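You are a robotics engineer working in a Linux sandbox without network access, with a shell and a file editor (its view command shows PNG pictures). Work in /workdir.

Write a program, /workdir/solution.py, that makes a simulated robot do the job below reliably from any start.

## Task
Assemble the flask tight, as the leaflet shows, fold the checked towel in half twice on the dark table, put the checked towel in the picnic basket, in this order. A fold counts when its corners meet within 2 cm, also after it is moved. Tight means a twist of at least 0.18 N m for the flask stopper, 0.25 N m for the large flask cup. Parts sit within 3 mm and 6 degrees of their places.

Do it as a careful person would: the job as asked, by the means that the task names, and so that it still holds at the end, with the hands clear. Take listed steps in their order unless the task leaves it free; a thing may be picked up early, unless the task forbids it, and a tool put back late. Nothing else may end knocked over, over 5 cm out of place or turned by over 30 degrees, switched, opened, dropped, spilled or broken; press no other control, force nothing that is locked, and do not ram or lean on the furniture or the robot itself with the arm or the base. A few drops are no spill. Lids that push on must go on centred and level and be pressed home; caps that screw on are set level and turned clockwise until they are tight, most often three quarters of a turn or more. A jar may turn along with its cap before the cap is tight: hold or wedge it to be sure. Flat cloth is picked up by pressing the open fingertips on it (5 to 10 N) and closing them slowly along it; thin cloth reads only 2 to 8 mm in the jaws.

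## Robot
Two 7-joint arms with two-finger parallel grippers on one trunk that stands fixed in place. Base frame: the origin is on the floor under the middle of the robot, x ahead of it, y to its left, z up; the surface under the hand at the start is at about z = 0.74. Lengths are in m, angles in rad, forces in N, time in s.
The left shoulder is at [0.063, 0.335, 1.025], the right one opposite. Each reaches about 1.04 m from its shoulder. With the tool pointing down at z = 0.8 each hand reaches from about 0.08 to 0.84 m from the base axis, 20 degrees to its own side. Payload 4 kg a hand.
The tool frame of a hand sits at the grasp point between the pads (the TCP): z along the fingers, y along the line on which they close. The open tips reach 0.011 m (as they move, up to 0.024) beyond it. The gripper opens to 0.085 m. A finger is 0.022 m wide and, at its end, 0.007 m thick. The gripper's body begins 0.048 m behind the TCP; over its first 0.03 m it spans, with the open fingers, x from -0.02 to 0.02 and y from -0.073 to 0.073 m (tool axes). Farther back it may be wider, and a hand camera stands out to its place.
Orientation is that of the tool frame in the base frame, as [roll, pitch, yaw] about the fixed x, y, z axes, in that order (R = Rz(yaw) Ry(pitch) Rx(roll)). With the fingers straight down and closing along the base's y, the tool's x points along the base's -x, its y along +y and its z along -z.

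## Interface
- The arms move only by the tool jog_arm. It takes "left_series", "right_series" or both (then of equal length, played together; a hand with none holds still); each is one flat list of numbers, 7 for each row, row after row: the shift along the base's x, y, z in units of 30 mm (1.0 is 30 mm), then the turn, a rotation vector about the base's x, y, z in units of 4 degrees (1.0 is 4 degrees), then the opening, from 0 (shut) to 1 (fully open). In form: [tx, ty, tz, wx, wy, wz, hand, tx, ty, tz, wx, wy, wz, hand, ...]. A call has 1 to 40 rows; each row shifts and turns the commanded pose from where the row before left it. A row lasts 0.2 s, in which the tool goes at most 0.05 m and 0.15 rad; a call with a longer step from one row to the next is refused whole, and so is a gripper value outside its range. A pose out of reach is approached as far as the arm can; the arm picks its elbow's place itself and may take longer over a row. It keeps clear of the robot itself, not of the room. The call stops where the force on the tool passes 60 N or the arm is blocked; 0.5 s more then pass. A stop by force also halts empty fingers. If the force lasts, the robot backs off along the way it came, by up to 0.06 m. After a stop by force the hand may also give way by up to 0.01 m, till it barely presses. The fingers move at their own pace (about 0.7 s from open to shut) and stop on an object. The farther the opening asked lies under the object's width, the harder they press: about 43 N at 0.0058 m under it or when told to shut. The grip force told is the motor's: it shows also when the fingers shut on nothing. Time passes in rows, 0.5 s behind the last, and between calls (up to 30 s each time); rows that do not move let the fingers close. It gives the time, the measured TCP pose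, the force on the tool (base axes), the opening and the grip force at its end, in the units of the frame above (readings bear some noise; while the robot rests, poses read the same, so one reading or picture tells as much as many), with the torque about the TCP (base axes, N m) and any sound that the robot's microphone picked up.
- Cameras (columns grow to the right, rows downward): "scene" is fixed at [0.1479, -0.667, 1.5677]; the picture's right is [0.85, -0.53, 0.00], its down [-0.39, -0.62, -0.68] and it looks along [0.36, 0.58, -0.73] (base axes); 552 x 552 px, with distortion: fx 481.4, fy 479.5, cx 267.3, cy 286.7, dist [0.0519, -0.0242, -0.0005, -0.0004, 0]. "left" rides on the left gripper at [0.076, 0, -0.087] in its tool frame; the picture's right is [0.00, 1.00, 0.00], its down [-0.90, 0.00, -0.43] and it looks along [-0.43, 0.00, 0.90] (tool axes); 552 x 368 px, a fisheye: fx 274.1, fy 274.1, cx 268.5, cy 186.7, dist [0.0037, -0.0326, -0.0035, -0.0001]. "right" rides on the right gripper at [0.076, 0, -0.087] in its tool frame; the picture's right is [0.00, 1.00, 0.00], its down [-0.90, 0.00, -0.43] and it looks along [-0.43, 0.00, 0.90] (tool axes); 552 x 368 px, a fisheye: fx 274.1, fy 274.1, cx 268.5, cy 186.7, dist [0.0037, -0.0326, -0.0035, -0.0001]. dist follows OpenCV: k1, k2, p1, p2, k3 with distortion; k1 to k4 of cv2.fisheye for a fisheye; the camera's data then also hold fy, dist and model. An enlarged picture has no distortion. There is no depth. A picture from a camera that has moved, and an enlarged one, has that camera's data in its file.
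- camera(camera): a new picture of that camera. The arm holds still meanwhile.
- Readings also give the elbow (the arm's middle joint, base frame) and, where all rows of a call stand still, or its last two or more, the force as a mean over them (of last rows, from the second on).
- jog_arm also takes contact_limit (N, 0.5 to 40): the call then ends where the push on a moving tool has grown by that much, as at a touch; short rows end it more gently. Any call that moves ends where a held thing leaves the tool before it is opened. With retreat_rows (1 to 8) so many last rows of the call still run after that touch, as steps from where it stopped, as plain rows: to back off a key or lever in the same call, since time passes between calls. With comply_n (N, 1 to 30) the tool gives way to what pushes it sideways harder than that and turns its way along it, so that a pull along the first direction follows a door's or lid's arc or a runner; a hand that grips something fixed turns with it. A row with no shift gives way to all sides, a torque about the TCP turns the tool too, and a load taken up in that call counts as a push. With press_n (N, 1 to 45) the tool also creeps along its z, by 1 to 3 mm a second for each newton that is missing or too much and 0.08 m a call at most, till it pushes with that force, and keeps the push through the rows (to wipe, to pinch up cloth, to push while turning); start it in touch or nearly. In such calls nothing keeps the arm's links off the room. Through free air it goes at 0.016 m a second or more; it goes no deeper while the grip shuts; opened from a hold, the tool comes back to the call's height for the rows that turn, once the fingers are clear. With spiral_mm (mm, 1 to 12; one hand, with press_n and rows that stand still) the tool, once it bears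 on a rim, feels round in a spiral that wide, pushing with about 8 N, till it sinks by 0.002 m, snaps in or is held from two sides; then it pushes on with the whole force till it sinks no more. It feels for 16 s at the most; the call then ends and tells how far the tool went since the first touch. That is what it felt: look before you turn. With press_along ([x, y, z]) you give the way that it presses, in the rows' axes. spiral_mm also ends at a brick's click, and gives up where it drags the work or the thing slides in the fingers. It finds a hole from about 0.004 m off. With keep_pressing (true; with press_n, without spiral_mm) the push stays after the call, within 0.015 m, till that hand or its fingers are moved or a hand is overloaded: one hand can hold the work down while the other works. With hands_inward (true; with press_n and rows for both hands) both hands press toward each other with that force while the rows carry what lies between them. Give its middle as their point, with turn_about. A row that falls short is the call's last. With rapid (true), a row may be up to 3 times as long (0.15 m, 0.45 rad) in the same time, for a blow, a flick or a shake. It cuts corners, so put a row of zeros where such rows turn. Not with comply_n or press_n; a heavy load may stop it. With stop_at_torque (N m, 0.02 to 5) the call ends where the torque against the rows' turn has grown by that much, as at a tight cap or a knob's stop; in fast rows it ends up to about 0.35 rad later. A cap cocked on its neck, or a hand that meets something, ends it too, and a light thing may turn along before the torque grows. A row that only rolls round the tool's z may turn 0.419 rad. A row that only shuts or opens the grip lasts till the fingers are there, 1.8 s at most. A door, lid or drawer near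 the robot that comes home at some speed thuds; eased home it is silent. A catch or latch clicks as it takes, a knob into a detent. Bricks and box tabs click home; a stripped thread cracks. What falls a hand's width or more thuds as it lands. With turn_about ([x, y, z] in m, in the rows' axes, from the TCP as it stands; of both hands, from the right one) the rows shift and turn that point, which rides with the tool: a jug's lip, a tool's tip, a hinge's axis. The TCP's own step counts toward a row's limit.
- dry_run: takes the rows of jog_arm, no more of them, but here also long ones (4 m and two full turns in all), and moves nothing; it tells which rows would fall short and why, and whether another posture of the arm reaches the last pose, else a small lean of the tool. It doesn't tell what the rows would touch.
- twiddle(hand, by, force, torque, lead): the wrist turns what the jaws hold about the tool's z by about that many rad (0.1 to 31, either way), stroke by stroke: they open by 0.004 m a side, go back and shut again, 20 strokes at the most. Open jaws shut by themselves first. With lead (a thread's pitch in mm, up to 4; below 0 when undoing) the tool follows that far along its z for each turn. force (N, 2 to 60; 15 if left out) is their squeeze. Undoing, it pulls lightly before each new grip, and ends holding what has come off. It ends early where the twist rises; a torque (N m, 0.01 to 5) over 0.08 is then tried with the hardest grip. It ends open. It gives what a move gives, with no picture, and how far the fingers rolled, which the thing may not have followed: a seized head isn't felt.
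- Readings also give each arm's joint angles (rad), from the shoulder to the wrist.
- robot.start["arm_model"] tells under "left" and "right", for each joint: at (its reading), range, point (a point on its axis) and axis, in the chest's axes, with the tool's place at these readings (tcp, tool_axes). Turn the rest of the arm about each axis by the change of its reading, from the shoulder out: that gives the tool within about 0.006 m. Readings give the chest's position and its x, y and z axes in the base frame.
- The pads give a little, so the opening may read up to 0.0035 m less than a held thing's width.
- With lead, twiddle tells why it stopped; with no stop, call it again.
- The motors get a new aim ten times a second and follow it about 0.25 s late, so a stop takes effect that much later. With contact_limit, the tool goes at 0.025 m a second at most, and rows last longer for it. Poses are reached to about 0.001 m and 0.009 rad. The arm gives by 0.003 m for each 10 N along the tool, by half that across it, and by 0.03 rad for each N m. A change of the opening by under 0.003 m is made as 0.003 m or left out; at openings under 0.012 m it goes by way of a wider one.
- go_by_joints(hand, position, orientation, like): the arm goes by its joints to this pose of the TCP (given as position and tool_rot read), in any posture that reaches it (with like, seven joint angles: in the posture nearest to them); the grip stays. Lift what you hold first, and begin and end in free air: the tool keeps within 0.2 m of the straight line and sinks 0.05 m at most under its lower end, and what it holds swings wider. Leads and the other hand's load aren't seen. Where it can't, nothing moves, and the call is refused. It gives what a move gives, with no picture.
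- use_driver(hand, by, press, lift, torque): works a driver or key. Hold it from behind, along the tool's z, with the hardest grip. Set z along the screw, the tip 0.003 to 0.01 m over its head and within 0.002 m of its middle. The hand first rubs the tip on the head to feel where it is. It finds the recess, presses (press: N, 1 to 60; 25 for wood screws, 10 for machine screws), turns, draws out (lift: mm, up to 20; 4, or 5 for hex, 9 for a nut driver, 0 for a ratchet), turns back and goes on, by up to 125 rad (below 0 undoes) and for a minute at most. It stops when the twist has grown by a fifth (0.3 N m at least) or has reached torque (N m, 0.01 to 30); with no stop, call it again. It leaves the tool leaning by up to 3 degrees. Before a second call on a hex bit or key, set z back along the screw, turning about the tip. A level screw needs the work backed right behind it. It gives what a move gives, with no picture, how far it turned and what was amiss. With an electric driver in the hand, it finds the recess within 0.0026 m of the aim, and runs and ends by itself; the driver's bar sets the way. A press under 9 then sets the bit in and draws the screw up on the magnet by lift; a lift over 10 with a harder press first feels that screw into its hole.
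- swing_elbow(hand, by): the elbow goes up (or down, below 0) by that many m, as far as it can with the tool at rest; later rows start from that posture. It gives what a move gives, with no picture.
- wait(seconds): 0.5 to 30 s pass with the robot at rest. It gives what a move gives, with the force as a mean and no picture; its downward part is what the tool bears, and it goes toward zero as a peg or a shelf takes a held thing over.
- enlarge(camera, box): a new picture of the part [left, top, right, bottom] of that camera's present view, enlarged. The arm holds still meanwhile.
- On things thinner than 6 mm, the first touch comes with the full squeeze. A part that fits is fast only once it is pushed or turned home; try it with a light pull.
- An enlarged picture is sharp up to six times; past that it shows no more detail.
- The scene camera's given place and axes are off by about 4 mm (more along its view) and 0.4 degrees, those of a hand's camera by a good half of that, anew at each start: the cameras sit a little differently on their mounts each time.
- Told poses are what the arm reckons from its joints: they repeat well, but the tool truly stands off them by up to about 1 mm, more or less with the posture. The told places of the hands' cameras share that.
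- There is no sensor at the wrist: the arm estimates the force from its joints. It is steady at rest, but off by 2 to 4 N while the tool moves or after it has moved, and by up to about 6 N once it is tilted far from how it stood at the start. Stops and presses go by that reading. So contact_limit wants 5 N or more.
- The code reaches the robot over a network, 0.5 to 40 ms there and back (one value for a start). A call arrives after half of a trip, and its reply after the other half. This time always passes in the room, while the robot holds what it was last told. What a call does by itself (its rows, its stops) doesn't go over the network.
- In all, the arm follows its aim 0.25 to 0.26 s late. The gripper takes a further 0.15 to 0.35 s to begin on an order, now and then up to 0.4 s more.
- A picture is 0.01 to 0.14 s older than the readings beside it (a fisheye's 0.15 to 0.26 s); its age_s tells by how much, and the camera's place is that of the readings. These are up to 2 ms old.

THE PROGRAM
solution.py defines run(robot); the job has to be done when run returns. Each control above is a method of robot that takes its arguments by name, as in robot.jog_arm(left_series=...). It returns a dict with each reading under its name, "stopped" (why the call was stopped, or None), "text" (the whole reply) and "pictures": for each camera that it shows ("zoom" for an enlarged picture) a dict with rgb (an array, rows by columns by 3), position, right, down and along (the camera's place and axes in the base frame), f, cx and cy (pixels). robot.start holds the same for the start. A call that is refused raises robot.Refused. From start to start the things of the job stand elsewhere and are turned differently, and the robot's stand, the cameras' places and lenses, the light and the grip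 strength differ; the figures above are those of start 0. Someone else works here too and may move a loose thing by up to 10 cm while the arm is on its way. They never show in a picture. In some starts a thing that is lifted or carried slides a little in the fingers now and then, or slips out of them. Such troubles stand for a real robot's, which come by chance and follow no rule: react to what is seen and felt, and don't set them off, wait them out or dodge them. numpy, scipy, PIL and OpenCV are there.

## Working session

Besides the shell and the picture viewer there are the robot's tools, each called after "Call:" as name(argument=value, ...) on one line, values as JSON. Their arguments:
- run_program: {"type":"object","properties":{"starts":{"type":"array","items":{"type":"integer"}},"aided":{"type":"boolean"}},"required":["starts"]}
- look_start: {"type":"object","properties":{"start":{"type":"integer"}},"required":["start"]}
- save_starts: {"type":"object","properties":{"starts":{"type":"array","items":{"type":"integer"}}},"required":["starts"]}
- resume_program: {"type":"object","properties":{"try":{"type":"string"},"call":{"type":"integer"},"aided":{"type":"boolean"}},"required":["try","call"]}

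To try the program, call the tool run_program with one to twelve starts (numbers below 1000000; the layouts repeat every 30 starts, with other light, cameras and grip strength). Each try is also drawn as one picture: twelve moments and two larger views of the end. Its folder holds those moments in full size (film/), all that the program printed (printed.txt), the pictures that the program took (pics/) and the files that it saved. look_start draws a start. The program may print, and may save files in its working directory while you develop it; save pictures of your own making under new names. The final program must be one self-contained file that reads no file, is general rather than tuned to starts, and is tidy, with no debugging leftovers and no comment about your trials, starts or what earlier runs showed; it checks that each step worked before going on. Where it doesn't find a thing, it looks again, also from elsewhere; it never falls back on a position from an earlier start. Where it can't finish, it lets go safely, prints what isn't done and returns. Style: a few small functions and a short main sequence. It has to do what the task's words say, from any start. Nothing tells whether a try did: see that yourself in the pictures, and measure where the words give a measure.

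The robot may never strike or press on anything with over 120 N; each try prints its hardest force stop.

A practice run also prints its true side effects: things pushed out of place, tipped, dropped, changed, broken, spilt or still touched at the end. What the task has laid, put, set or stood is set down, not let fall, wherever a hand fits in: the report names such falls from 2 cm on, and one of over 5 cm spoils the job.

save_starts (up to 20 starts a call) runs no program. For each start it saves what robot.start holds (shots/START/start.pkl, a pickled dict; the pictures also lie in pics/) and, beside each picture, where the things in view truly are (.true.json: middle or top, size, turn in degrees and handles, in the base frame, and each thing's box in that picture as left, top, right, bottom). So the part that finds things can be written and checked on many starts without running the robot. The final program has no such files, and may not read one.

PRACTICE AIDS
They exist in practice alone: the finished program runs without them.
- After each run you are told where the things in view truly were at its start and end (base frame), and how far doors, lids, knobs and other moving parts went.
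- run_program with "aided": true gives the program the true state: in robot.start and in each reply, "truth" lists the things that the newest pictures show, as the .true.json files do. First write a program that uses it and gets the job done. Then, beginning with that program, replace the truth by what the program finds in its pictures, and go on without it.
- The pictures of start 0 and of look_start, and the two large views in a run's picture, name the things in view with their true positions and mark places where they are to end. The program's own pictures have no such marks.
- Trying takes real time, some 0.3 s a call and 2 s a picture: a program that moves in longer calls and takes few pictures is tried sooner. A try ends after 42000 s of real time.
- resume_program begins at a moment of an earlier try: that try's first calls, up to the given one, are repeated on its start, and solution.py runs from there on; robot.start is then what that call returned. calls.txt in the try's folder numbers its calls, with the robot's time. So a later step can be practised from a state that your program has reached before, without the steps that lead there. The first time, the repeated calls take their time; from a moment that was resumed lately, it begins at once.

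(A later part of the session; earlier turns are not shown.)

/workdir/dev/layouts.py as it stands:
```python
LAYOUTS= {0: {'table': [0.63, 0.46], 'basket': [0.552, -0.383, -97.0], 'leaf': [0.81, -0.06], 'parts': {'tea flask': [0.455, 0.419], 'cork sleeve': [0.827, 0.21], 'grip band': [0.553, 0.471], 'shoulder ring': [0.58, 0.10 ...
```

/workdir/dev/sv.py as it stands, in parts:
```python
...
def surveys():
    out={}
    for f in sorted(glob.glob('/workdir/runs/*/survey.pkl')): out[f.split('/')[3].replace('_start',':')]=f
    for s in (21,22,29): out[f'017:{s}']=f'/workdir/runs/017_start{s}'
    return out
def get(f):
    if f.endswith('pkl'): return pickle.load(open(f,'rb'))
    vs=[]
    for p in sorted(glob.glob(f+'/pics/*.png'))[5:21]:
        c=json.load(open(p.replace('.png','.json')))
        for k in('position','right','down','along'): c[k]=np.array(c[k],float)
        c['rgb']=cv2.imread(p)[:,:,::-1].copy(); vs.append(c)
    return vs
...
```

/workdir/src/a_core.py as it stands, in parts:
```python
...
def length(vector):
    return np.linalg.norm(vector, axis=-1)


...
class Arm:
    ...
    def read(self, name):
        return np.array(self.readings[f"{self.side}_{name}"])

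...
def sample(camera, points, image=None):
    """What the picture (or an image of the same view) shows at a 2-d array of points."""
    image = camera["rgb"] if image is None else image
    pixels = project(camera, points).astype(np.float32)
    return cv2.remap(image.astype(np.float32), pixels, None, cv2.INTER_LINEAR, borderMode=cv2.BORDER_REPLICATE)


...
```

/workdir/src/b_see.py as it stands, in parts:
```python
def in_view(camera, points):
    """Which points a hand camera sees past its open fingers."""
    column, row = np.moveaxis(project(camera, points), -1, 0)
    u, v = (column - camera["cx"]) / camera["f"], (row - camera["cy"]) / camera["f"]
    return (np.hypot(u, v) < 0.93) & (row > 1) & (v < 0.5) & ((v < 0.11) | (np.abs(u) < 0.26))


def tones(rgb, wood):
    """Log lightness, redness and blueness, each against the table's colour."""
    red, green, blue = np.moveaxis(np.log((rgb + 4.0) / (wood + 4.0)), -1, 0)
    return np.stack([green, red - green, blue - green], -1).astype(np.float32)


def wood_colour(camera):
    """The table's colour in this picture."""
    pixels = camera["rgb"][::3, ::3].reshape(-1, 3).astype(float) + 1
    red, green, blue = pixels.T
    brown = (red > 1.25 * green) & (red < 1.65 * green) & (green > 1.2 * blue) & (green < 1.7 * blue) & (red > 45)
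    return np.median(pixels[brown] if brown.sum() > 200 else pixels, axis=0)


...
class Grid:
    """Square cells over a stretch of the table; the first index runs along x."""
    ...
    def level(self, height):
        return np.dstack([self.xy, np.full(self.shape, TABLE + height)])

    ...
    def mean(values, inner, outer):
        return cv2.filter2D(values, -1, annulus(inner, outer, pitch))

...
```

```bash
cd /workdir; cat src/f_towel.py dev/cloth.py dev/dbg.py dev/x16.py dev/x3.py dev/x17.py dev/sv.py mk.sh
```

```text
# ---------------------------------------------------------------- spreading, folding and packing the towel

DEPTH = 0.061                               # how far inside its hems a stack is scooped


def lies_flat(outline):
    """Whether the towel lies open with clean near corners; the far hem may be turned back."""
    ahead, left = outline.ahead, outline.left
    hem = outline.edge(outline.centre, -ahead)
    widths = [length(outline.edge(hem + depth * ahead, left) - outline.edge(hem + depth * ahead, -left))
              for depth in (0.04, 0.13, 0.21)]
    depths = [length(outline.edge(outline.centre + out * left, ahead) - outline.edge(outline.centre + out * left, -ahead))
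              for out in (-0.18, 0, 0.18)]
    log("    widths", np.round(widths, 3), "depths", np.round(depths, 3), [round(1000 * outline.corner_gap(side)) for side in (1, -1)])
    return (all(abs(width - LONG) < 0.012 for width in widths) and all(0.255 < depth < SHORT + 0.012 for depth in depths)
            and all(outline.corner_gap(side) < 0.011 for side in (1, -1)))


def hem_poses(arms, table, outline, first, second):
    """Poses in which the hands pinch the towel at two vertices, the left one's first; None if they can't.
    Jaws that close across a hem crease it, so they close along whatever may be a short hem if they can."""
    axis, inward = ABREAST + wrap(bearing(second - first) - ABREAST), outline.inward(first, second)
    places = [outline.inside(vertex + 0.006 * inward, 0.015) for vertex in (first, second)]
    across, along = (axis, axis + np.pi), (axis + np.pi / 2,) * 2
    for yaws, pitch in ((across if length(second - first) > SHORT + 0.035 else along, 0), (across, 0.35)):
        poses = {arm: stance(arm, table, at(xy, 0), yaw, pitch) for arm, xy, yaw in zip(arms, places, yaws)}
        if (all(pose is not None and length(pose[1][1:]) < 0.55 for pose in poses.values())
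                and length(places[1] - places[0]) > 0.18 and arms_gap(poses) > 0.17):
            return poses
    return None


def best_poses(arms, table, outline, luck):
    """Poses for both hands at the ends of a long hem, or what comes nearest to that; None if there are none."""
    def merit(first, second):
        aslant = abs(wrap(bearing(second - first) - ABREAST))
        return outline.hem_likeness(first, second) - 2 * (first[0] + second[0]) - 0.1 * aslant + luck()

    pairs = [(first, second) for first in outline.vertices for second in outline.vertices
             if length(first - second) > 0.2 and first[1] - second[1] > -0.2 * length(first - second)]
    pairs.sort(key=lambda pair: -merit(*pair))
    return next(filter(None, (hem_poses(arms, table, outline, *pair) for pair in pairs[:12])), None)


def spread_once(arms, table, zone, outline, luck):
    """Lay the towel out anew with both hands or, if it is too small a heap for that, pinch it with one."""
    poses = best_poses(arms, table, outline, luck)
    if poses is None:
        tip = max(outline.vertices, key=lambda vertex: outline.corner_likeness(vertex) + luck())
        xy = outline.inside(tip, 0.02)
        arm, other = sorted(arms, key=lambda arm: length(xy - arm.shoulder[:2]))
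        rest(other, table)
        poses = {arm: stance(arm, table, at(xy, 0), bearing(xy - arm.shoulder[:2]))}
    mark([pose[0] for pose in poses.values() if pose])
    approach(poses)
    pinch(poses)
    if len(poses) == 2:
        carrier = Carrier(arms, table)
        carrier.stretch(zone)
        carrier.lay(zone.y, SHORT, zone.far - 0.035)
        release(arms)


def shed(arms, table, zone):
    """If a hand still holds the towel, lay it out with that hand; end with both hands open."""
    keeper = holding(arms)[-1:]
    release([arm for arm in arms if arm not in keeper and arm.width == 0], BITE)
    for arm in keeper:
        trail(arm, arms[arms[0] is arm], table, zone)


def spread_out(arms, table, zone):
    """Lay the towel out again and again till it lies flat; returns its outline then."""
    dice = np.random.default_rng(0)
    for done in range(12):
        try:
            outline = see_towel(arms, table, zone)
            if lies_flat(outline):
                return outline
            spread_once(arms, table, zone, outline, lambda: 0.04 * done * dice.normal())
        except Mishap as mishap:
            print(f"{mishap}; trying again")
            log("MISHAP", mishap)
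        shed(arms, table, zone)
    raise Failure("the towel would not lie flat")


def fold_lengthwise(arms, table, zone, outline):
    """Pinch both ends of the long middle line, so that the halves hang together, and lay them down."""
    poses = {}
    for arm, side in zip(arms, (outline.left, -outline.left)):
        middle = outline.edge(outline.centre + 0.17 * side, -outline.ahead) + SHORT / 2 * outline.ahead
        poses[arm] = stance(arm, table, at(outline.edge(middle, side) - 0.014 * side, 0), bearing(-side))
    approach(poses)
    pinch(poses, 0.041)
    carrier = Carrier(arms, table)
    carrier.carry([(carrier.middle, SHORT / 2 + 0.01, carrier.axis)])
    carrier.lay(zone.y, SHORT / 2, np.clip(0.56, table.front + 0.205, zone.far - 0.07), 0.012)
    release(arms)


def stroke(arm, table, anchor, outward, side, widths, tilts):
    """Press down and work the jaws so that the inner finger stays at the anchor and the other slides."""
    poses = []
    for width, tilt in zip(widths, tilts):
        attitude = np.array([wrap(bearing(outward) + side * np.pi / 2), 0, side * tilt])
        inner_tip = tool_axes(attitude) @ [0, -side * width / 2, tip_reach(width)]
        poses.append((at(anchor, 0.01) - inner_tip, attitude))
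    if not all(arm.reaches(*pose, 0.003) for pose in poses):
        raise Mishap("the towel is out of reach")
    arm.width = widths[0]
    follow({arm: [(poses[0][0] + height * UP, poses[0][1]) for height in (0.04, 0.015, 0)]}, pause=2)
    rows = arm.rows(poses[:1] * 5 + poses + poses[-1:] * 2, [widths[0]] * 5 + [*widths] + [widths[-1]] * 2)
    arm.call("jog_arm", **{f"{arm.side}_series": rows}, press_n=6, press_along=[0, 0, -1])
    arm.width = widths[-1]
    arm.resync()
    st([arm], "stroked")


def scoop(arm, table, edge, outward, layers, side):
    """Take a stack by its hems: one finger stays just over it, the other slides along the table and pushes them up."""
    widths = np.append(np.arange(DEPTH + 0.012, 0.002, -0.004), 0)
    tilts = np.arcsin((0.0011 * layers + 0.0006) / (np.maximum(widths, 0.002 * layers) + 0.007))
    yaw = wrap(bearing(outward) + side * np.pi / 2)
    approach({arm: stance(arm, table, at(edge - DEPTH / 2 * outward, 0), yaw)})
    stroke(arm, table, edge - DEPTH * outward, outward, side, widths, tilts)
    return yaw


def fold_across(arms, table, zone, outline):
    """Lift the strip by its short middle line, turn it in the air and lay it with its corners toward the robot."""
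    far, near = arms
    ahead, pitches, yaw = outline.ahead, (-0.1, V.get("pitch", 0.5)), bearing(outline.ahead)
    middle = np.mean([outline.edge(outline.centre + 0.04 * ahead, end) for end in (outline.left, -outline.left)], 0)
    fold, hems = outline.edge(middle, ahead) - 0.014 * ahead, outline.edge(middle, -ahead)
    poses = {far: stance(far, table, at(fold, 0), yaw, pitches[0]),
             near: stance(near, table, at(hems - 0.02 * ahead, 0.03), yaw, pitches[1])}
    approach(poses)
    pinch({far: poses[far]}, 0.046, 0.003)
    follow({far: [stance(far, table, at(fold + out * ahead, height), yaw, pitches[0])
                  for out, height in ((0, 0.1), (0.018, 0.035))]}, step=0.02)
    near.width = 0.07
    follow({near: [stance(near, table, at(hems + inset * ahead, height), yaw, pitches[1])
                   for inset, height in ((0.02, 0.075), (0.038, V.get("low", 0.024)))]}, step=0.02, pause=1)
    peek(near, "astride", r=0.07); rel(arms, "astride"); log("     centre", middle, ahead, [a.attitude for a in arms])
    for again in range(V.get("again", 2), -1, -1):
        near.grip(0)
        st(arms, "clamped")
        if near.opening < 0.0042 or not again:
            break
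        near.grip(0.04)
        peek(near, "reopened", r=0.07)
    carrier = Carrier(arms, table)
    carrier.pitches = pitches[0], 0.33
    carrier.carry([(carrier.middle, LONG / 2 + 0.01, axis) for axis in (carrier.axis, ABREAST)], step=0.025, pause=4)
    rel(arms, "turned"); st(arms, "hang"); log("     F", [a.read("ft_force") for a in arms], carrier.span)
    V["watch"] = True
    carrier.lay(zone.y, LONG / 2, table.front + 0.225, 0.008)
    V["watch"] = False
    release(arms)


def basket_way(arm, table, basket):
    """Poses that draw the hanging towel over the basket's near rim and along its floor."""
    centre, angle = basket
    return [stance(arm, table, at(centre + along * heading(angle), height), angle - np.pi / 2, 0, -roll)
            for along, height, roll in ((-0.175, 0.27, 0), (-0.175, 0.2, 0), (-0.12, 0.18, 0), (-0.03, 0.11, 0.1),
                                        (0.025, 0.05, 0.3), (0.05, 0.02, 0.4))]


def pack(arms, table, outline, basket):
    """Take the folded towel by the middle of its open end and lay it in the basket."""
    left, right = arms
    rest(left, table)
    yaw = scoop(right, table, outline.edge(outline.centre, -outline.ahead), -outline.ahead, 4, -1)
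    tips = tips_of(right)[:2]
    follow({right: [stance(right, table, at(tips + back * outline.ahead, height), yaw)
                    for back, height in ((0.005, 0.04), (0.06, 0.14), (0.13, 0.21), (0.13, 0.27))]}, pause=2)
    rel([right], "lifted")
    way = basket_way(right, table, basket)
    follow({right: way[:2]}, pause=2)
    follow({right: way[2:]}, step=0.02)
    release([right], 0.03)

import time as _t, pickle
T0=_t.time()
def tw(a,tag=''):
    t=tru(a,'checked towel')
    if t is None: log(tag,'no truth'); return None
    c=np.array(t['own_corners']); log(tag,'t',a.readings['clock'],'real',round(_t.time()-T0),str(np.round((c-[0,0,TABLE])*1000).astype(int).tolist()).replace(' ',''),'open',t['lies_open'],{k:v for k,v in t.items() if k not in('centre','own_corners','lies_open','top_z')} or ''); return c
def scene(a,tag=''):
    a.call('camera',camera='scene'); return tw(a,tag)
def arms_of(robot):
    R=dict(robot.start); return Arm(robot,'left',R),Arm(robot,'right',R)
def which(a):
    a.call('camera',camera='scene'); b=tru(a,'picnic basket')['top']
    return min(LAYOUTS,key=lambda s:length(np.array(LAYOUTS[s]['basket'][:2])-b[:2]))
def true_table(s):
    Y=LAYOUTS[s]; cx,cy=Y['table']; t=Table.__new__(Table); t.grid=g=Grid((0.1,-1.1),(1.05,0.95),0.005); x,y=np.moveaxis(g.xy,-1,0)
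    t.front,t.back=cx-0.25,cx+0.25; t.top=(abs(x-cx)<0.25)&(abs(y-cy)<1)
    t.tall=(x>Y['leaf'][0]-0.0725)&(abs(y-Y['leaf'][1])<0.21)|(x>cx+0.08)&(y>cy+0.2)
    b=Y['basket']; t.clutter=t.tall|(y>cy+0.11)
    t.to_tall,t.to_clutter=t.distances(t.tall),t.distances(t.clutter); t.things={}
    depth=Y['leaf'][0]-0.0725-t.front
    zone=Zone(t.front+min(depth,0.357),float(np.clip(0,b[1]+0.125+0.26,cy+0.11-0.3)))
    return t,zone
def prelude(arms):
    """set the loose parts down along the back of the table, by their true places"""
    s=which(arms[0]); Y=LAYOUTS[s]; cx,cy=Y['table']; table,zone=true_table(s); log('layout',s,Y['table'],zone)
    play({a:a.line([0.42,a.aim[1],1.15]) for a in arms})
    for a in arms: a.swing(*rest_pose(a))
    byname={p.name:p for p in (FLASK,*PARTS)}; gone=set()
    def update():
        for n,p in byname.items():
            t=tru(arms[0],n)
            if t and n not in gone: table.things[n]=Thing(np.array(t['centre'][:2]),p)
    for n,xy in Y['parts'].items(): table.things[n]=Thing(np.array(xy),byname[n])
    arms[0].call('camera',camera='scene'); update()
    global locate
    def locate(arm,table,name):
        arm.picture(); update(); return table.things[name].xy
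    inside=lambda xy:(xy[...,0]<table.front+0.38)&(xy[...,1]<zone.y+0.4)
    for k in range(14):
        todo=[n for n,t in table.things.items() if inside(t.xy)]
        if not todo: break
        n=min(todo,key=lambda n:-table.things[n].xy[1]-0.3*(n==FLASK.name))
        xy=table.grid.xy[::2,::2].reshape(-1,2); xy=xy[~inside(xy)&(table.grid.lookup(table.to_clutter,xy)>0.03)&(xy[:,0]<table.back-0.03)&(xy[:,0]>table.front+0.03)&(table.apart(xy,[n])>0.068)]
        xy=xy[np.argsort(-xy[:,0]-0.3*xy[:,1])]
        try: move(arms,table,n,xy)
        except Failure as f:
            log('prelude',f)
            for a in arms:
                if a.load: a.go(at([table.front-0.06,a.aim[1]],0.2),(0,0,0)); let_go(a)
            if not isinstance(f,Mishap): table.things.pop(n,None); gone.add(n)
            else: arms[0].picture(); update()
    for a in arms: rest(a,table)
    log('prelude done',arms[0].readings['clock'],round(_t.time()-T0),{n:t.xy for n,t in table.things.items()})
    return s,table,zone
PK=[]
def keep(v,tag,c=None):
    im=np.ascontiguousarray(v['rgb'][...,::-1]); s=300/max(im.shape[:2]); im=cv2.resize(im,None,fx=s,fy=s,interpolation=cv2.INTER_AREA); o=np.zeros((300,300,3),np.uint8); o[:im.shape[0],:im.shape[1]]=im
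    if c is not None:
        for k,q in enumerate(project(v,c)*s):
            if np.all(np.abs(q)<1000): cv2.circle(o,(int(q[0]),int(q[1])),4,(255,0,0),1); cv2.putText(o,str(k),(int(q[0])+5,int(q[1])),0,0.45,(255,0,0),1)
    cv2.putText(o,tag,(3,14),0,0.5,(0,255,0),1); PK.append(o)
    t=PK+[o*0]*(-len(PK)%4); cv2.imwrite('peek.png',np.vstack([np.hstack(t[i:i+4]) for i in range(0,len(t),4)]))
def corners(a):
    t=tru(a,'checked towel'); return None if t is None else np.array(t['own_corners'])
def peek(a,tag,p=None,r=0.045):
    v=a.close_up(tips_of(a) if p is None else p,r); keep(v,tag+' '+a.side[0],corners(a))
def peek_scene(a,tag,p,r=0.3):
    cam=a.call('camera',camera='scene')['pictures']['scene']; c=corners(a); q=project(cam,p); w=r*cam['f']/length(p-cam['position'])
    v=a.call('enlarge',camera='scene',box=[int(x) for x in np.clip([q[0]-w,q[1]-w,q[0]+w,q[1]+w],0,552)])['pictures']['zoom']; keep(v,tag,c)

V={}; N=[0]
def rel(arms,tag): return scene(list(arms)[0],'   '+tag)
def st(arms,tag): log('   ',tag,*[f"{a.side[0]} {1000*a.opening:.1f}/{float(a.read('finger_force')):.0f}" for a in arms])
def draw(views,o,c=None):
    g=o.grid; P=g.level(0.003); im=np.where((g.xy[...,1]>o.centre[1])[...,None],sample(views[0],P),sample(views[1],P))[...,::-1].astype(np.uint8)
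    im[o.mask&~morph(o.mask,cv2.MORPH_ERODE,1)]=(0,255,0); im=im[::-1,::-1].copy(); px=lambda p:tuple(int(v) for v in (np.array(g.shape)-1-(p[:2]-g.low)/g.pitch)[::-1])
    for p in o.vertices: cv2.circle(im,px(p),2,(0,0,255),-1)
    for k,p in enumerate([] if c is None else c): cv2.circle(im,px(p),3,(255,0,0),1); cv2.putText(im,str(k),(px(p)[0]+5,px(p)[1]),0,0.4,(255,0,0),1)
    m=int(np.clip(px(o.centre)[0],150,im.shape[1]-150)); V['grid']=g,m; return im[20:240,m-150:m+150].copy()
def record(arms,views,table,zone,o):
    c=corners(arms[1]); tw(arms[1],'SIGHT %d size %s area %.3f miss %s'%(N[0],np.round(o.size*1000),o.area/LONG/SHORT,[round(1000*o.corner_gap(b)) for b in (1,-1)]))
    pickle.dump((views,c,V.get('layout'),tuple(zone)),open('sight%d.pkl'%N[0],'wb')); cv2.imwrite('sight%d.png'%N[0],draw(views,o,c)); N[0]+=1
def mark(points):
    f='sight%d.png'%(N[0]-1); im=cv2.imread(f); g,m=V['grid']
    for p in points:
        q=(np.array(g.shape)-1-(p[:2]-g.low)/g.pitch)[::-1]-[m-150,20]; cv2.drawMarker(im,(int(q[0]),int(q[1])),(255,0,255),cv2.MARKER_TILTED_CROSS,8,2)
    cv2.imwrite(f,im)
def resumed(robot):
    arms=arms_of(robot); s=which(arms[0]); table,zone=true_table(s); V['layout']=s; return arms,s,table,zone
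def gaps(a):
    c=scene(a,'RESULT'); d=c[:,None]-c; log('   max gap xy %.0f xyz %.0f'%(1000*length(d[...,:2]).max(),1000*length(d).max()),'pairs',[round(1000*length(c[i]-c[j])) for i,j in((0,3),(1,2),(0,1),(3,2))])


import json, time
np.set_printoptions(precision=4, suppress=True, linewidth=200)
def log(*a):
    with open('log.txt','a') as f: print(*[round(float(v),4) if isinstance(v,(float,np.floating)) else v for v in a],file=f)
def show(a,tag):
    L=a.readings; h=a.side
    log(f'  {tag} {h[0]} t',L['clock'],np.round(a.position,4),np.round(a.attitude,2),'F',L[h+'_ft_force'],'T',L[h+'_ft_torque'],'op',L[h+'_opening'],L[h+'_finger_force'])
    for l in L['text'].split('\n'):
        if not l.startswith(('clock','left_','right_','chest','left joints','right joints')): log('      >',l[:200])
def tru(a,n):
    for t in a.readings.get('truth',[]):
        if t['name']==n: return {k:v for k,v in t.items() if k not in('name','size','box','corners')}
_call=Arm.call
def _logged(self,control,**k):
    r=_call(self,control,**k)
    if control in('jog_arm','go_by_joints') and (r['stopped'] or 'out of reach' in r['text']) and 'contact_limit' not in k:
        log('   !!',r['clock'],[l[:130] for l in r['text'].split('\n') if not l.startswith(('clock','left_','right_','chest','left joints','right joints'))][-1:],*([[r[h+k] for k in('_elbow','_position','_joint angles')] for h in('left','right')] if 'blocked' in r['text'] else []))
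    return r
Arm.call=_logged
def run(robot):
    arms=L,R=arms_of(robot); s,table,zone=prelude(arms); V['layout']=s; b=LAYOUTS[s]['basket']
    try:
        o=spread_out(arms,table,zone)
        fold_lengthwise(arms,table,zone,o); o=see_towel(arms,table,zone); gaps(L)
        fold_across(arms,table,zone,o); o=see_towel(arms,table,zone); gaps(L)
        pack(arms,table,o,(np.array(b[:2]),np.radians(b[2]+90))); rest(R,table); gaps(L); peek_scene(L,'end',at(b[:2],0),0.2)
    except Failure as f: log('FAILED',f)

def run(robot):
    R=dict(robot.start); arms=(Arm(robot,'left',R),Arm(robot,'right',R))
    try:
        views=survey(arms); table=Table(views)
        arms=assemble(arms,table,views)
        locate(arms[0],table,FLASK.name)
        rest(arms[0],table); robot.camera(camera='scene')
    except Failure as f:
        print('FAILED',f); log('FAILED',f); show(arms[0],'end'); show(arms[1],'end')
def run(robot):
    arms=arms_of(robot); views=survey(arms); pickle.dump(views,open('survey.pkl','wb'))
import sys,glob,pickle,json,os
exec(open('/workdir/solution.py').read())
def surveys():
    out={}
    for f in sorted(glob.glob('/workdir/runs/*/survey.pkl')): out[f.split('/')[3].replace('_start',':')]=f
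    for s in (21,22,29): out[f'017:{s}']=f'/workdir/runs/017_start{s}'
    return out
def get(f):
    if f.endswith('pkl'): return pickle.load(open(f,'rb'))
    vs=[]
    for p in sorted(glob.glob(f+'/pics/*.png'))[5:21]:
        c=json.load(open(p.replace('.png','.json')))
        for k in('position','right','down','along'): c[k]=np.array(c[k],float)
        c['rgb']=cv2.imread(p)[:,:,::-1].copy(); vs.append(c)
    return vs
def mosaic(views,g,h=0):
    P=g.level(h); w=np.array([in_view(v,P)*((v['position'][2]-P[...,2])/length(v['position']-P))**30 for v in views])
    return (sum(sample(v,P)*130/wood_colour(v)[1]*k[...,None] for v,k in zip(views,w))/(w.sum(0)[...,None]+1e-12)).clip(0,255)[...,::-1].astype(np.uint8)
if __name__=='__main__':
  ims=[]
  for key,f in surveys().items():
    if sys.argv[1:] and key not in sys.argv[1:]: continue
    views=get(f); s=int(key.split(':')[1])%30; Y=LAYOUTS[s]; t=Table(views); out=[]; log=lambda *a:out.extend(a); b=find_basket(views); x=t.grid.xy[...,0]
    lf=t.tall&(abs(t.grid.xy[...,1]-Y['leaf'][1])<0.25)
    print(key,'front %.3f back %.3f'%(t.front-Y['table'][0]+0.25,t.back-Y['table'][0]-0.25),'foot',lf.any() and round(x[lf].min()-Y['leaf'][0],3),'basket',b and (np.round(b[0]-Y['basket'][:2],3),round(np.degrees(b[1])-90-Y['basket'][2])),np.round(out[2:],3))
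    g=Grid((0.2,-1.05),(0.95,0.85),0.0033); im=mosaic(views,g)
    for m,c in((t.tall,(255,0,0)),(t.clutter,(0,255,0))):
        m=t.grid.lookup(m*1.0,g.xy)>0.5; im[m&~morph(m,cv2.MORPH_ERODE,1)]=c if c[0] else np.where(t.grid.lookup(t.tall*1.0,g.xy)[m&~morph(m,cv2.MORPH_ERODE,1)][:,None]>0.5,(255,0,0),c)
    im=im[::-1,::-1].copy(); cv2.putText(im,key,(2,12),0,0.45,(255,255,0),1); ims.append(im)
  ims+=[ims[0]*0]*(-len(ims)%3)
  cv2.imwrite('/tmp/m.png',np.vstack([np.hstack(ims[i:i+3]) for i in range(0,len(ims),3)]))
#!/bin/sh
cat src/*.py dev/dbg.py "$@" > solution.py && python3 -m py_compile solution.py
```

```bash
cd /workdir; cat dev/layouts.py | head -c 3000; ls runs shots
```

```text
LAYOUTS= {0: {'table': [0.63, 0.46], 'basket': [0.552, -0.383, -97.0], 'leaf': [0.81, -0.06], 'parts': {'tea flask': [0.455, 0.419], 'cork sleeve': [0.827, 0.21], 'grip band': [0.553, 0.471], 'shoulder ring': [0.58, 0.103], 'leaf infuser': [0.772, 0.399], 'stopper seal': [0.671, 0.438], 'small flask cup': [0.574, 0.295], 'flask stopper': [0.437, 0.157], 'large flask cup': [0.476, 0.258]}}, 1: {'table': [0.53, 0.16], 'basket': [0.5, -0.69, -90.0], 'leaf': [0.714, -0.353], 'parts': {'tea flask': [0.44, 0.211], 'cork sleeve': [0.559, 0.097], 'grip band': [0.665, 0.183], 'shoulder ring': [0.39, 0.114], 'leaf infuser': [0.386, -0.065], 'stopper seal': [0.5, -0.141], 'small flask cup': [0.373, -0.194], 'flask stopper': [0.64, -0.054], 'large flask cup': [0.544, -0.048]}}, 2: {'table': [0.58, 0.41], 'basket': [0.512, -0.433, -93.0], 'leaf': [0.757, -0.14], 'parts': {'tea flask': [0.514, 0.281], 'cork sleeve': [0.651, 0.192], 'grip band': [0.392, 0.292], 'shoulder ring': [0.513, 0.378], 'leaf infuser': [0.707, 0.432], 'stopper seal': [0.559, 0.093], 'small flask cup': [0.542, 0.171], 'flask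 stopper': [0.611, 0.275], 'large flask cup': [0.635, 0.383]}}, 3: {'table': [0.53, 0.46], 'basket': [0.468, -0.342, -86.0], 'leaf': [0.714, -0.074], 'parts': {'tea flask': [0.535, 0.273], 'cork sleeve': [0.649, 0.305], 'grip band': [0.628, 0.193], 'shoulder ring': [0.503, 0.511], 'leaf infuser': [0.59, 0.445], 'stopper seal': [0.469, 0.398], 'small flask cup': [0.37, 0.303], 'flask stopper': [0.521, 0.116], 'large flask cup': [0.665, 0.379]}}, 4: {'table': [0.58, 0.41], 'basket': [0.5, -0.412, -81.0], 'leaf': [0.764, -0.115], 'parts': {'tea flask': [0.519, 0.052], 'cork sleeve': [0.485, 0.484], 'grip band': [0.765, 0.199], 'shoulder ring': [0.507, 0.333], 'leaf infuser': [0.662, 0.467], 'stopper seal': [0.594, 0.399], 'small flask cup': [0.387, 0.069], 'flask stopper': [0.407, 0.133], 'large flask cup': [0.517, 0.198]}}, 5: {'table': [0.58, 0.51], 'basket': [0.579, -0.356, -95.0], 'leaf': [0.765, 0.006], 'parts': {'tea flask': [0.534, 0.405], 'cork sleeve': [0.585, 0.504], 'grip band': [0.622, 0.143], 'shoulder ring': [0.427, 0.197], 'leaf infuser': [0.373, 0.299], 'stopper seal': [0.422, 0.514], 'small flask cup': [0.521, 0.198], 'flask stopper': [0.553, 0.302], 'large flask cup': [0.665, 0.379]}}, 6: {'table': [0.58, 0.41], 'basket': [0.587, -0.452, -95.0], 'leaf': [0.733, -0.094], 'parts': {'tea flask': [0.483, 0.269], 'cork sleeve': [0.581, 0.053], 'grip band': [0.545, 0.166], 'shoulder ring': [0.406, 0.109], 'leaf infuser': [0.567, 0.341], 'stopper seal': [0.632, 0.254], 'small flask cup': [0.743, 0.338], 'flask stopper': [0.377, 0.404], 'large flask cup': [0.661, 0.437]}}, 7: {'table': [0.63, 0.46], 'basket': [0.551, -0.37, -86.0], 'leaf': [0.809, -0.057], 'parts': {'tea flask': [0.526, 0.276], 'cork sleeve': [0.703, 0.437], 'grip band': [0.592, 0.077], 'shoulder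 ring': [0.563, 0.407], 'leaf infuser': [0.567, 0.17], 'stopper seal': [0.713, 0.228], 'small flask cruns:
002_start1
004_start0
005_start0
006_start0
007_start0
008_start2
008_start6
009_start2
009_start5
010_start2
011_start0
011_start1
011_start10
011_start13
011_start15
011_start19
011_start21
011_start22
011_start29
011_start3
011_start4
011_start8
012_start2
013_start2
014_start2
015_start2
016_start2
017_start0
017_start2
017_start21
017_start22
017_start29
017_start9
018_start2
019_start2
020_start2
021_start1
021_start16
021_start17
021_start18
021_start21
021_start28
022_start10
022_start13
022_start2
022_start21
022_start29
022_start5
023_start2
024_start2
025_start2
026_start2
027_start2
028_start2
029_start2
030_start2
031_start2
032_start2
033_start2
034_start2
035_start2
036_start2
037_start2
038_start2
039_start2
040_start2
041_start2
042_start2
043_start2
044_start2
045_start2
046_start2
047_start2
048_start2
049_start2
050_start2
051_start2
052_start2
053_start2
054_start1
054_start10
054_start13
054_start16
054_start17
054_start18
054_start21
054_start22
054_start28
054_start29
054_start3
054_start5
055_start30
055_start31
055_start32
055_start33
055_start34
055_start35
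055_start36
055_start37
055_start38
055_start39

shots:
0
1
10
11
12
13
14
15
16
17
18
19
2
20
21
22
23
24
25
26
27
28
29
3
4
5
6
7
8
9
```

View /workdir/start0/pics/000_scene.png

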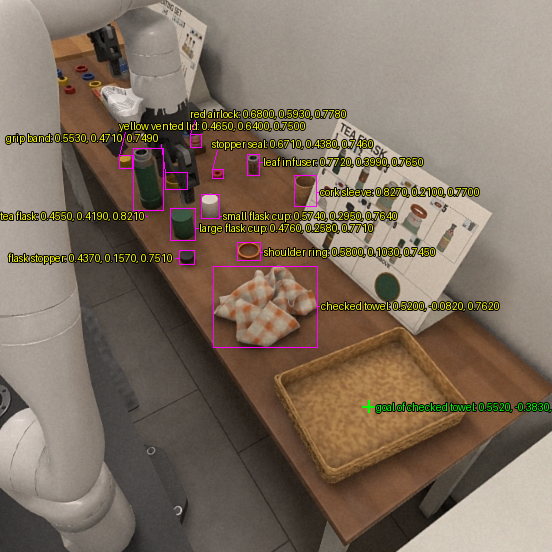

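```bash
cd /workdir; ./mk.sh dev/layouts.py dev/cloth.py dev/x16.py; time python3 dev/sv.py; nproc; free -g
```

```text
055:30 front -0.010 back 0.005 foot -0.075 basket None [0.04 0.06]
055:31 front -0.015 back 0.005 foot -0.069 basket None [0.052 0.052]
055:32 front -0.010 back 0.000 foot -0.067 basket None [0.032 0.06 ]
055:33 front -0.010 back 0.005 foot -0.069 basket None [0.024 0.056]
055:34 front -0.010 back 0.010 foot -0.069 basket None [0.032 0.06 ]
055:35 front -0.005 back 0.010 foot -0.065 basket None [0.072 0.132]
055:36 front -0.010 back -0.005 foot -0.088 basket None [0.028 0.048]
055:37 front -0.010 back 0.010 foot -0.069 basket None [0.04 0.06]
055:38 front -0.010 back 0.015 foot -0.065 basket None [0.064 0.128]
055:39 front -0.010 back 0.005 foot -0.067 basket None [0.052 0.06 ]
017:21 front -0.010 back 0.010 foot -0.069 basket None [0.06  0.069]
017:22 front -0.005 back 0.005 foot -0.09 basket None [0.057 0.062]
017:29 front -0.015 back 0.000 foot -0.074 basket None [0.031 0.168]
2
               total        used        free      shared  buff/cache   available
Mem:               3           0           3           0           0           3
Swap:              0           0           0
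real	0m9.669s
user	0m8.442s
sys	0m0.533s
```

```bash
cd /workdir; cat > /tmp/b1.py <<'E'
import sys; sys.argv=sys.argv[:1]
exec(open('/workdir/dev/sv.py').read().split("if __name__")[0])
for key,f in surveys().items():
    views=get(f); s=int(key.split(':')[1])%30; Y=LAYOUTS[s]
    woods=[np.median([wood_colour(v) for v in views[i::2]],0) for i in (0,1)]
    b=np.array(Y['basket'][:2]); g=Grid(b-[0.1,0.07],b+[0.1,0.07],0.004); P=g.level(0.005)
    o=[]
    for i,v in enumerate(views):
        if i%2 and in_view(v,P).mean()>0.9:
            t=np.median(tones(sample(v,P),woods[1]).reshape(-1,3),0); w=tones(wood_colour(v),woods[1])
            o.append('%d:%s/%s'%(i,np.round(t,2),np.round(w[1]+w[2],2)))
    print(key,woods[1],*o[:4])
E
python3 /tmp/b1.py
```

```text
055:30 [153.5 109.   76. ] 3:[ 0.37 -0.   -0.15]/0.01
055:31 [139.  101.5  74.5] 7:[ 0.34 -0.04 -0.14]/-0.01 9:[ 0.31 -0.04 -0.14]/-0.01 11:[ 0.27 -0.03 -0.15]/-0.03 13:[ 0.31 -0.03 -0.16]/0.0
055:32 [145. 106.  75.] 3:[ 0.32 -0.02 -0.14]/0.01 9:[ 0.29 -0.02 -0.14]/-0.01 11:[ 0.34 -0.03 -0.13]/0.01 15:[ 0.22 -0.01 -0.16]/-0.01
055:33 [128.   96.   70.5] 3:[ 0.43 -0.06 -0.13]/0.01 9:[ 0.34 -0.06 -0.13]/-0.0 11:[ 0.39 -0.06 -0.13]/-0.01 13:[ 0.45 -0.06 -0.13]/-0.01
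055:34 [139.  100.   71.5] 3:[ 0.34 -0.04 -0.14]/-0.01 9:[ 0.43 -0.04 -0.13]/0.0 11:[ 0.28 -0.04 -0.13]/-0.01 13:[ 0.38 -0.04 -0.13]/-0.02
055:35 [140. 101.  72.] 3:[ 0.39 -0.03 -0.14]/0.0
055:36 [164.5 117.   83. ] 3:[ 0.39 -0.03 -0.15]/-0.0
055:37 [135.5 100.5  72.5] 3:[ 0.42 -0.04 -0.12]/-0.02
055:38 [151.5 109.5  79.5] 11:[ 0.28 -0.05 -0.13]/-0.02 13:[ 0.37 -0.05 -0.13]/-0.04 15:[ 0.32 -0.04 -0.15]/-0.05
055:39 [151.  110.5  80. ] 3:[ 0.27 -0.04 -0.16]/-0.01
017:21 [146.5 108.   78.5] 11:[ 0.35 -0.03 -0.16]/0.0
017:22 [148.5 109.5  78. ] 3:[ 0.25 -0.04 -0.13]/-0.02
017:29 [139.   97.5  67. ] 9:[ 0.26 -0.03 -0.15]/0.01 11:[ 0.3  -0.02 -0.16]/-0.01 13:[ 0.3  -0.02 -0.17]/0.01 15:[ 0.23 -0.02 -0.17]/0.01
```

```bash
cd /workdir; cat > /tmp/b2.py <<'E'
import sys; sys.argv=sys.argv[:1]
exec(open('/workdir/dev/sv.py').read().split("if __name__")[0])
ims=[]
for key,f in list(surveys().items())[:12]:
    views=get(f); s=int(key.split(':')[1])%30; Y=LAYOUTS[s]
    b=np.array(Y['basket'][:2]); g=Grid(b-[0.24,0.2],b+[0.24,0.2],0.002); P=g.level(0.055)
    w=np.array([in_view(v,P)*((v['position'][2]-P[...,2])/length(v['position']-P))**4 for v in views])
    T=np.array([tones(sample(v,P),wood_colour(v)) for v in views]); M=(T*w[...,None]).sum(0)/(w.sum(0)[...,None]+1e-9)
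    rgb=(sum(sample(v,P)*110/wood_colour(v)[1]*k[...,None] for v,k in zip(views,w))/(w.sum(0)[...,None]+1e-12)).clip(0,255)[...,::-1].astype(np.uint8)
    y=np.uint8(np.clip(128-400*(M[...,1]+M[...,2]),0,255))
    ims.append(np.hstack([rgb[::-1,::-1],cv2.merge([y[::-1,::-1]]*3)])[:240,:400])
cv2.imwrite('/tmp/m.png',np.vstack([np.hstack(ims[i:i+3]) for i in range(0,12,3)]))
E
python3 /tmp/b2.py
```

```text
(no output)
```

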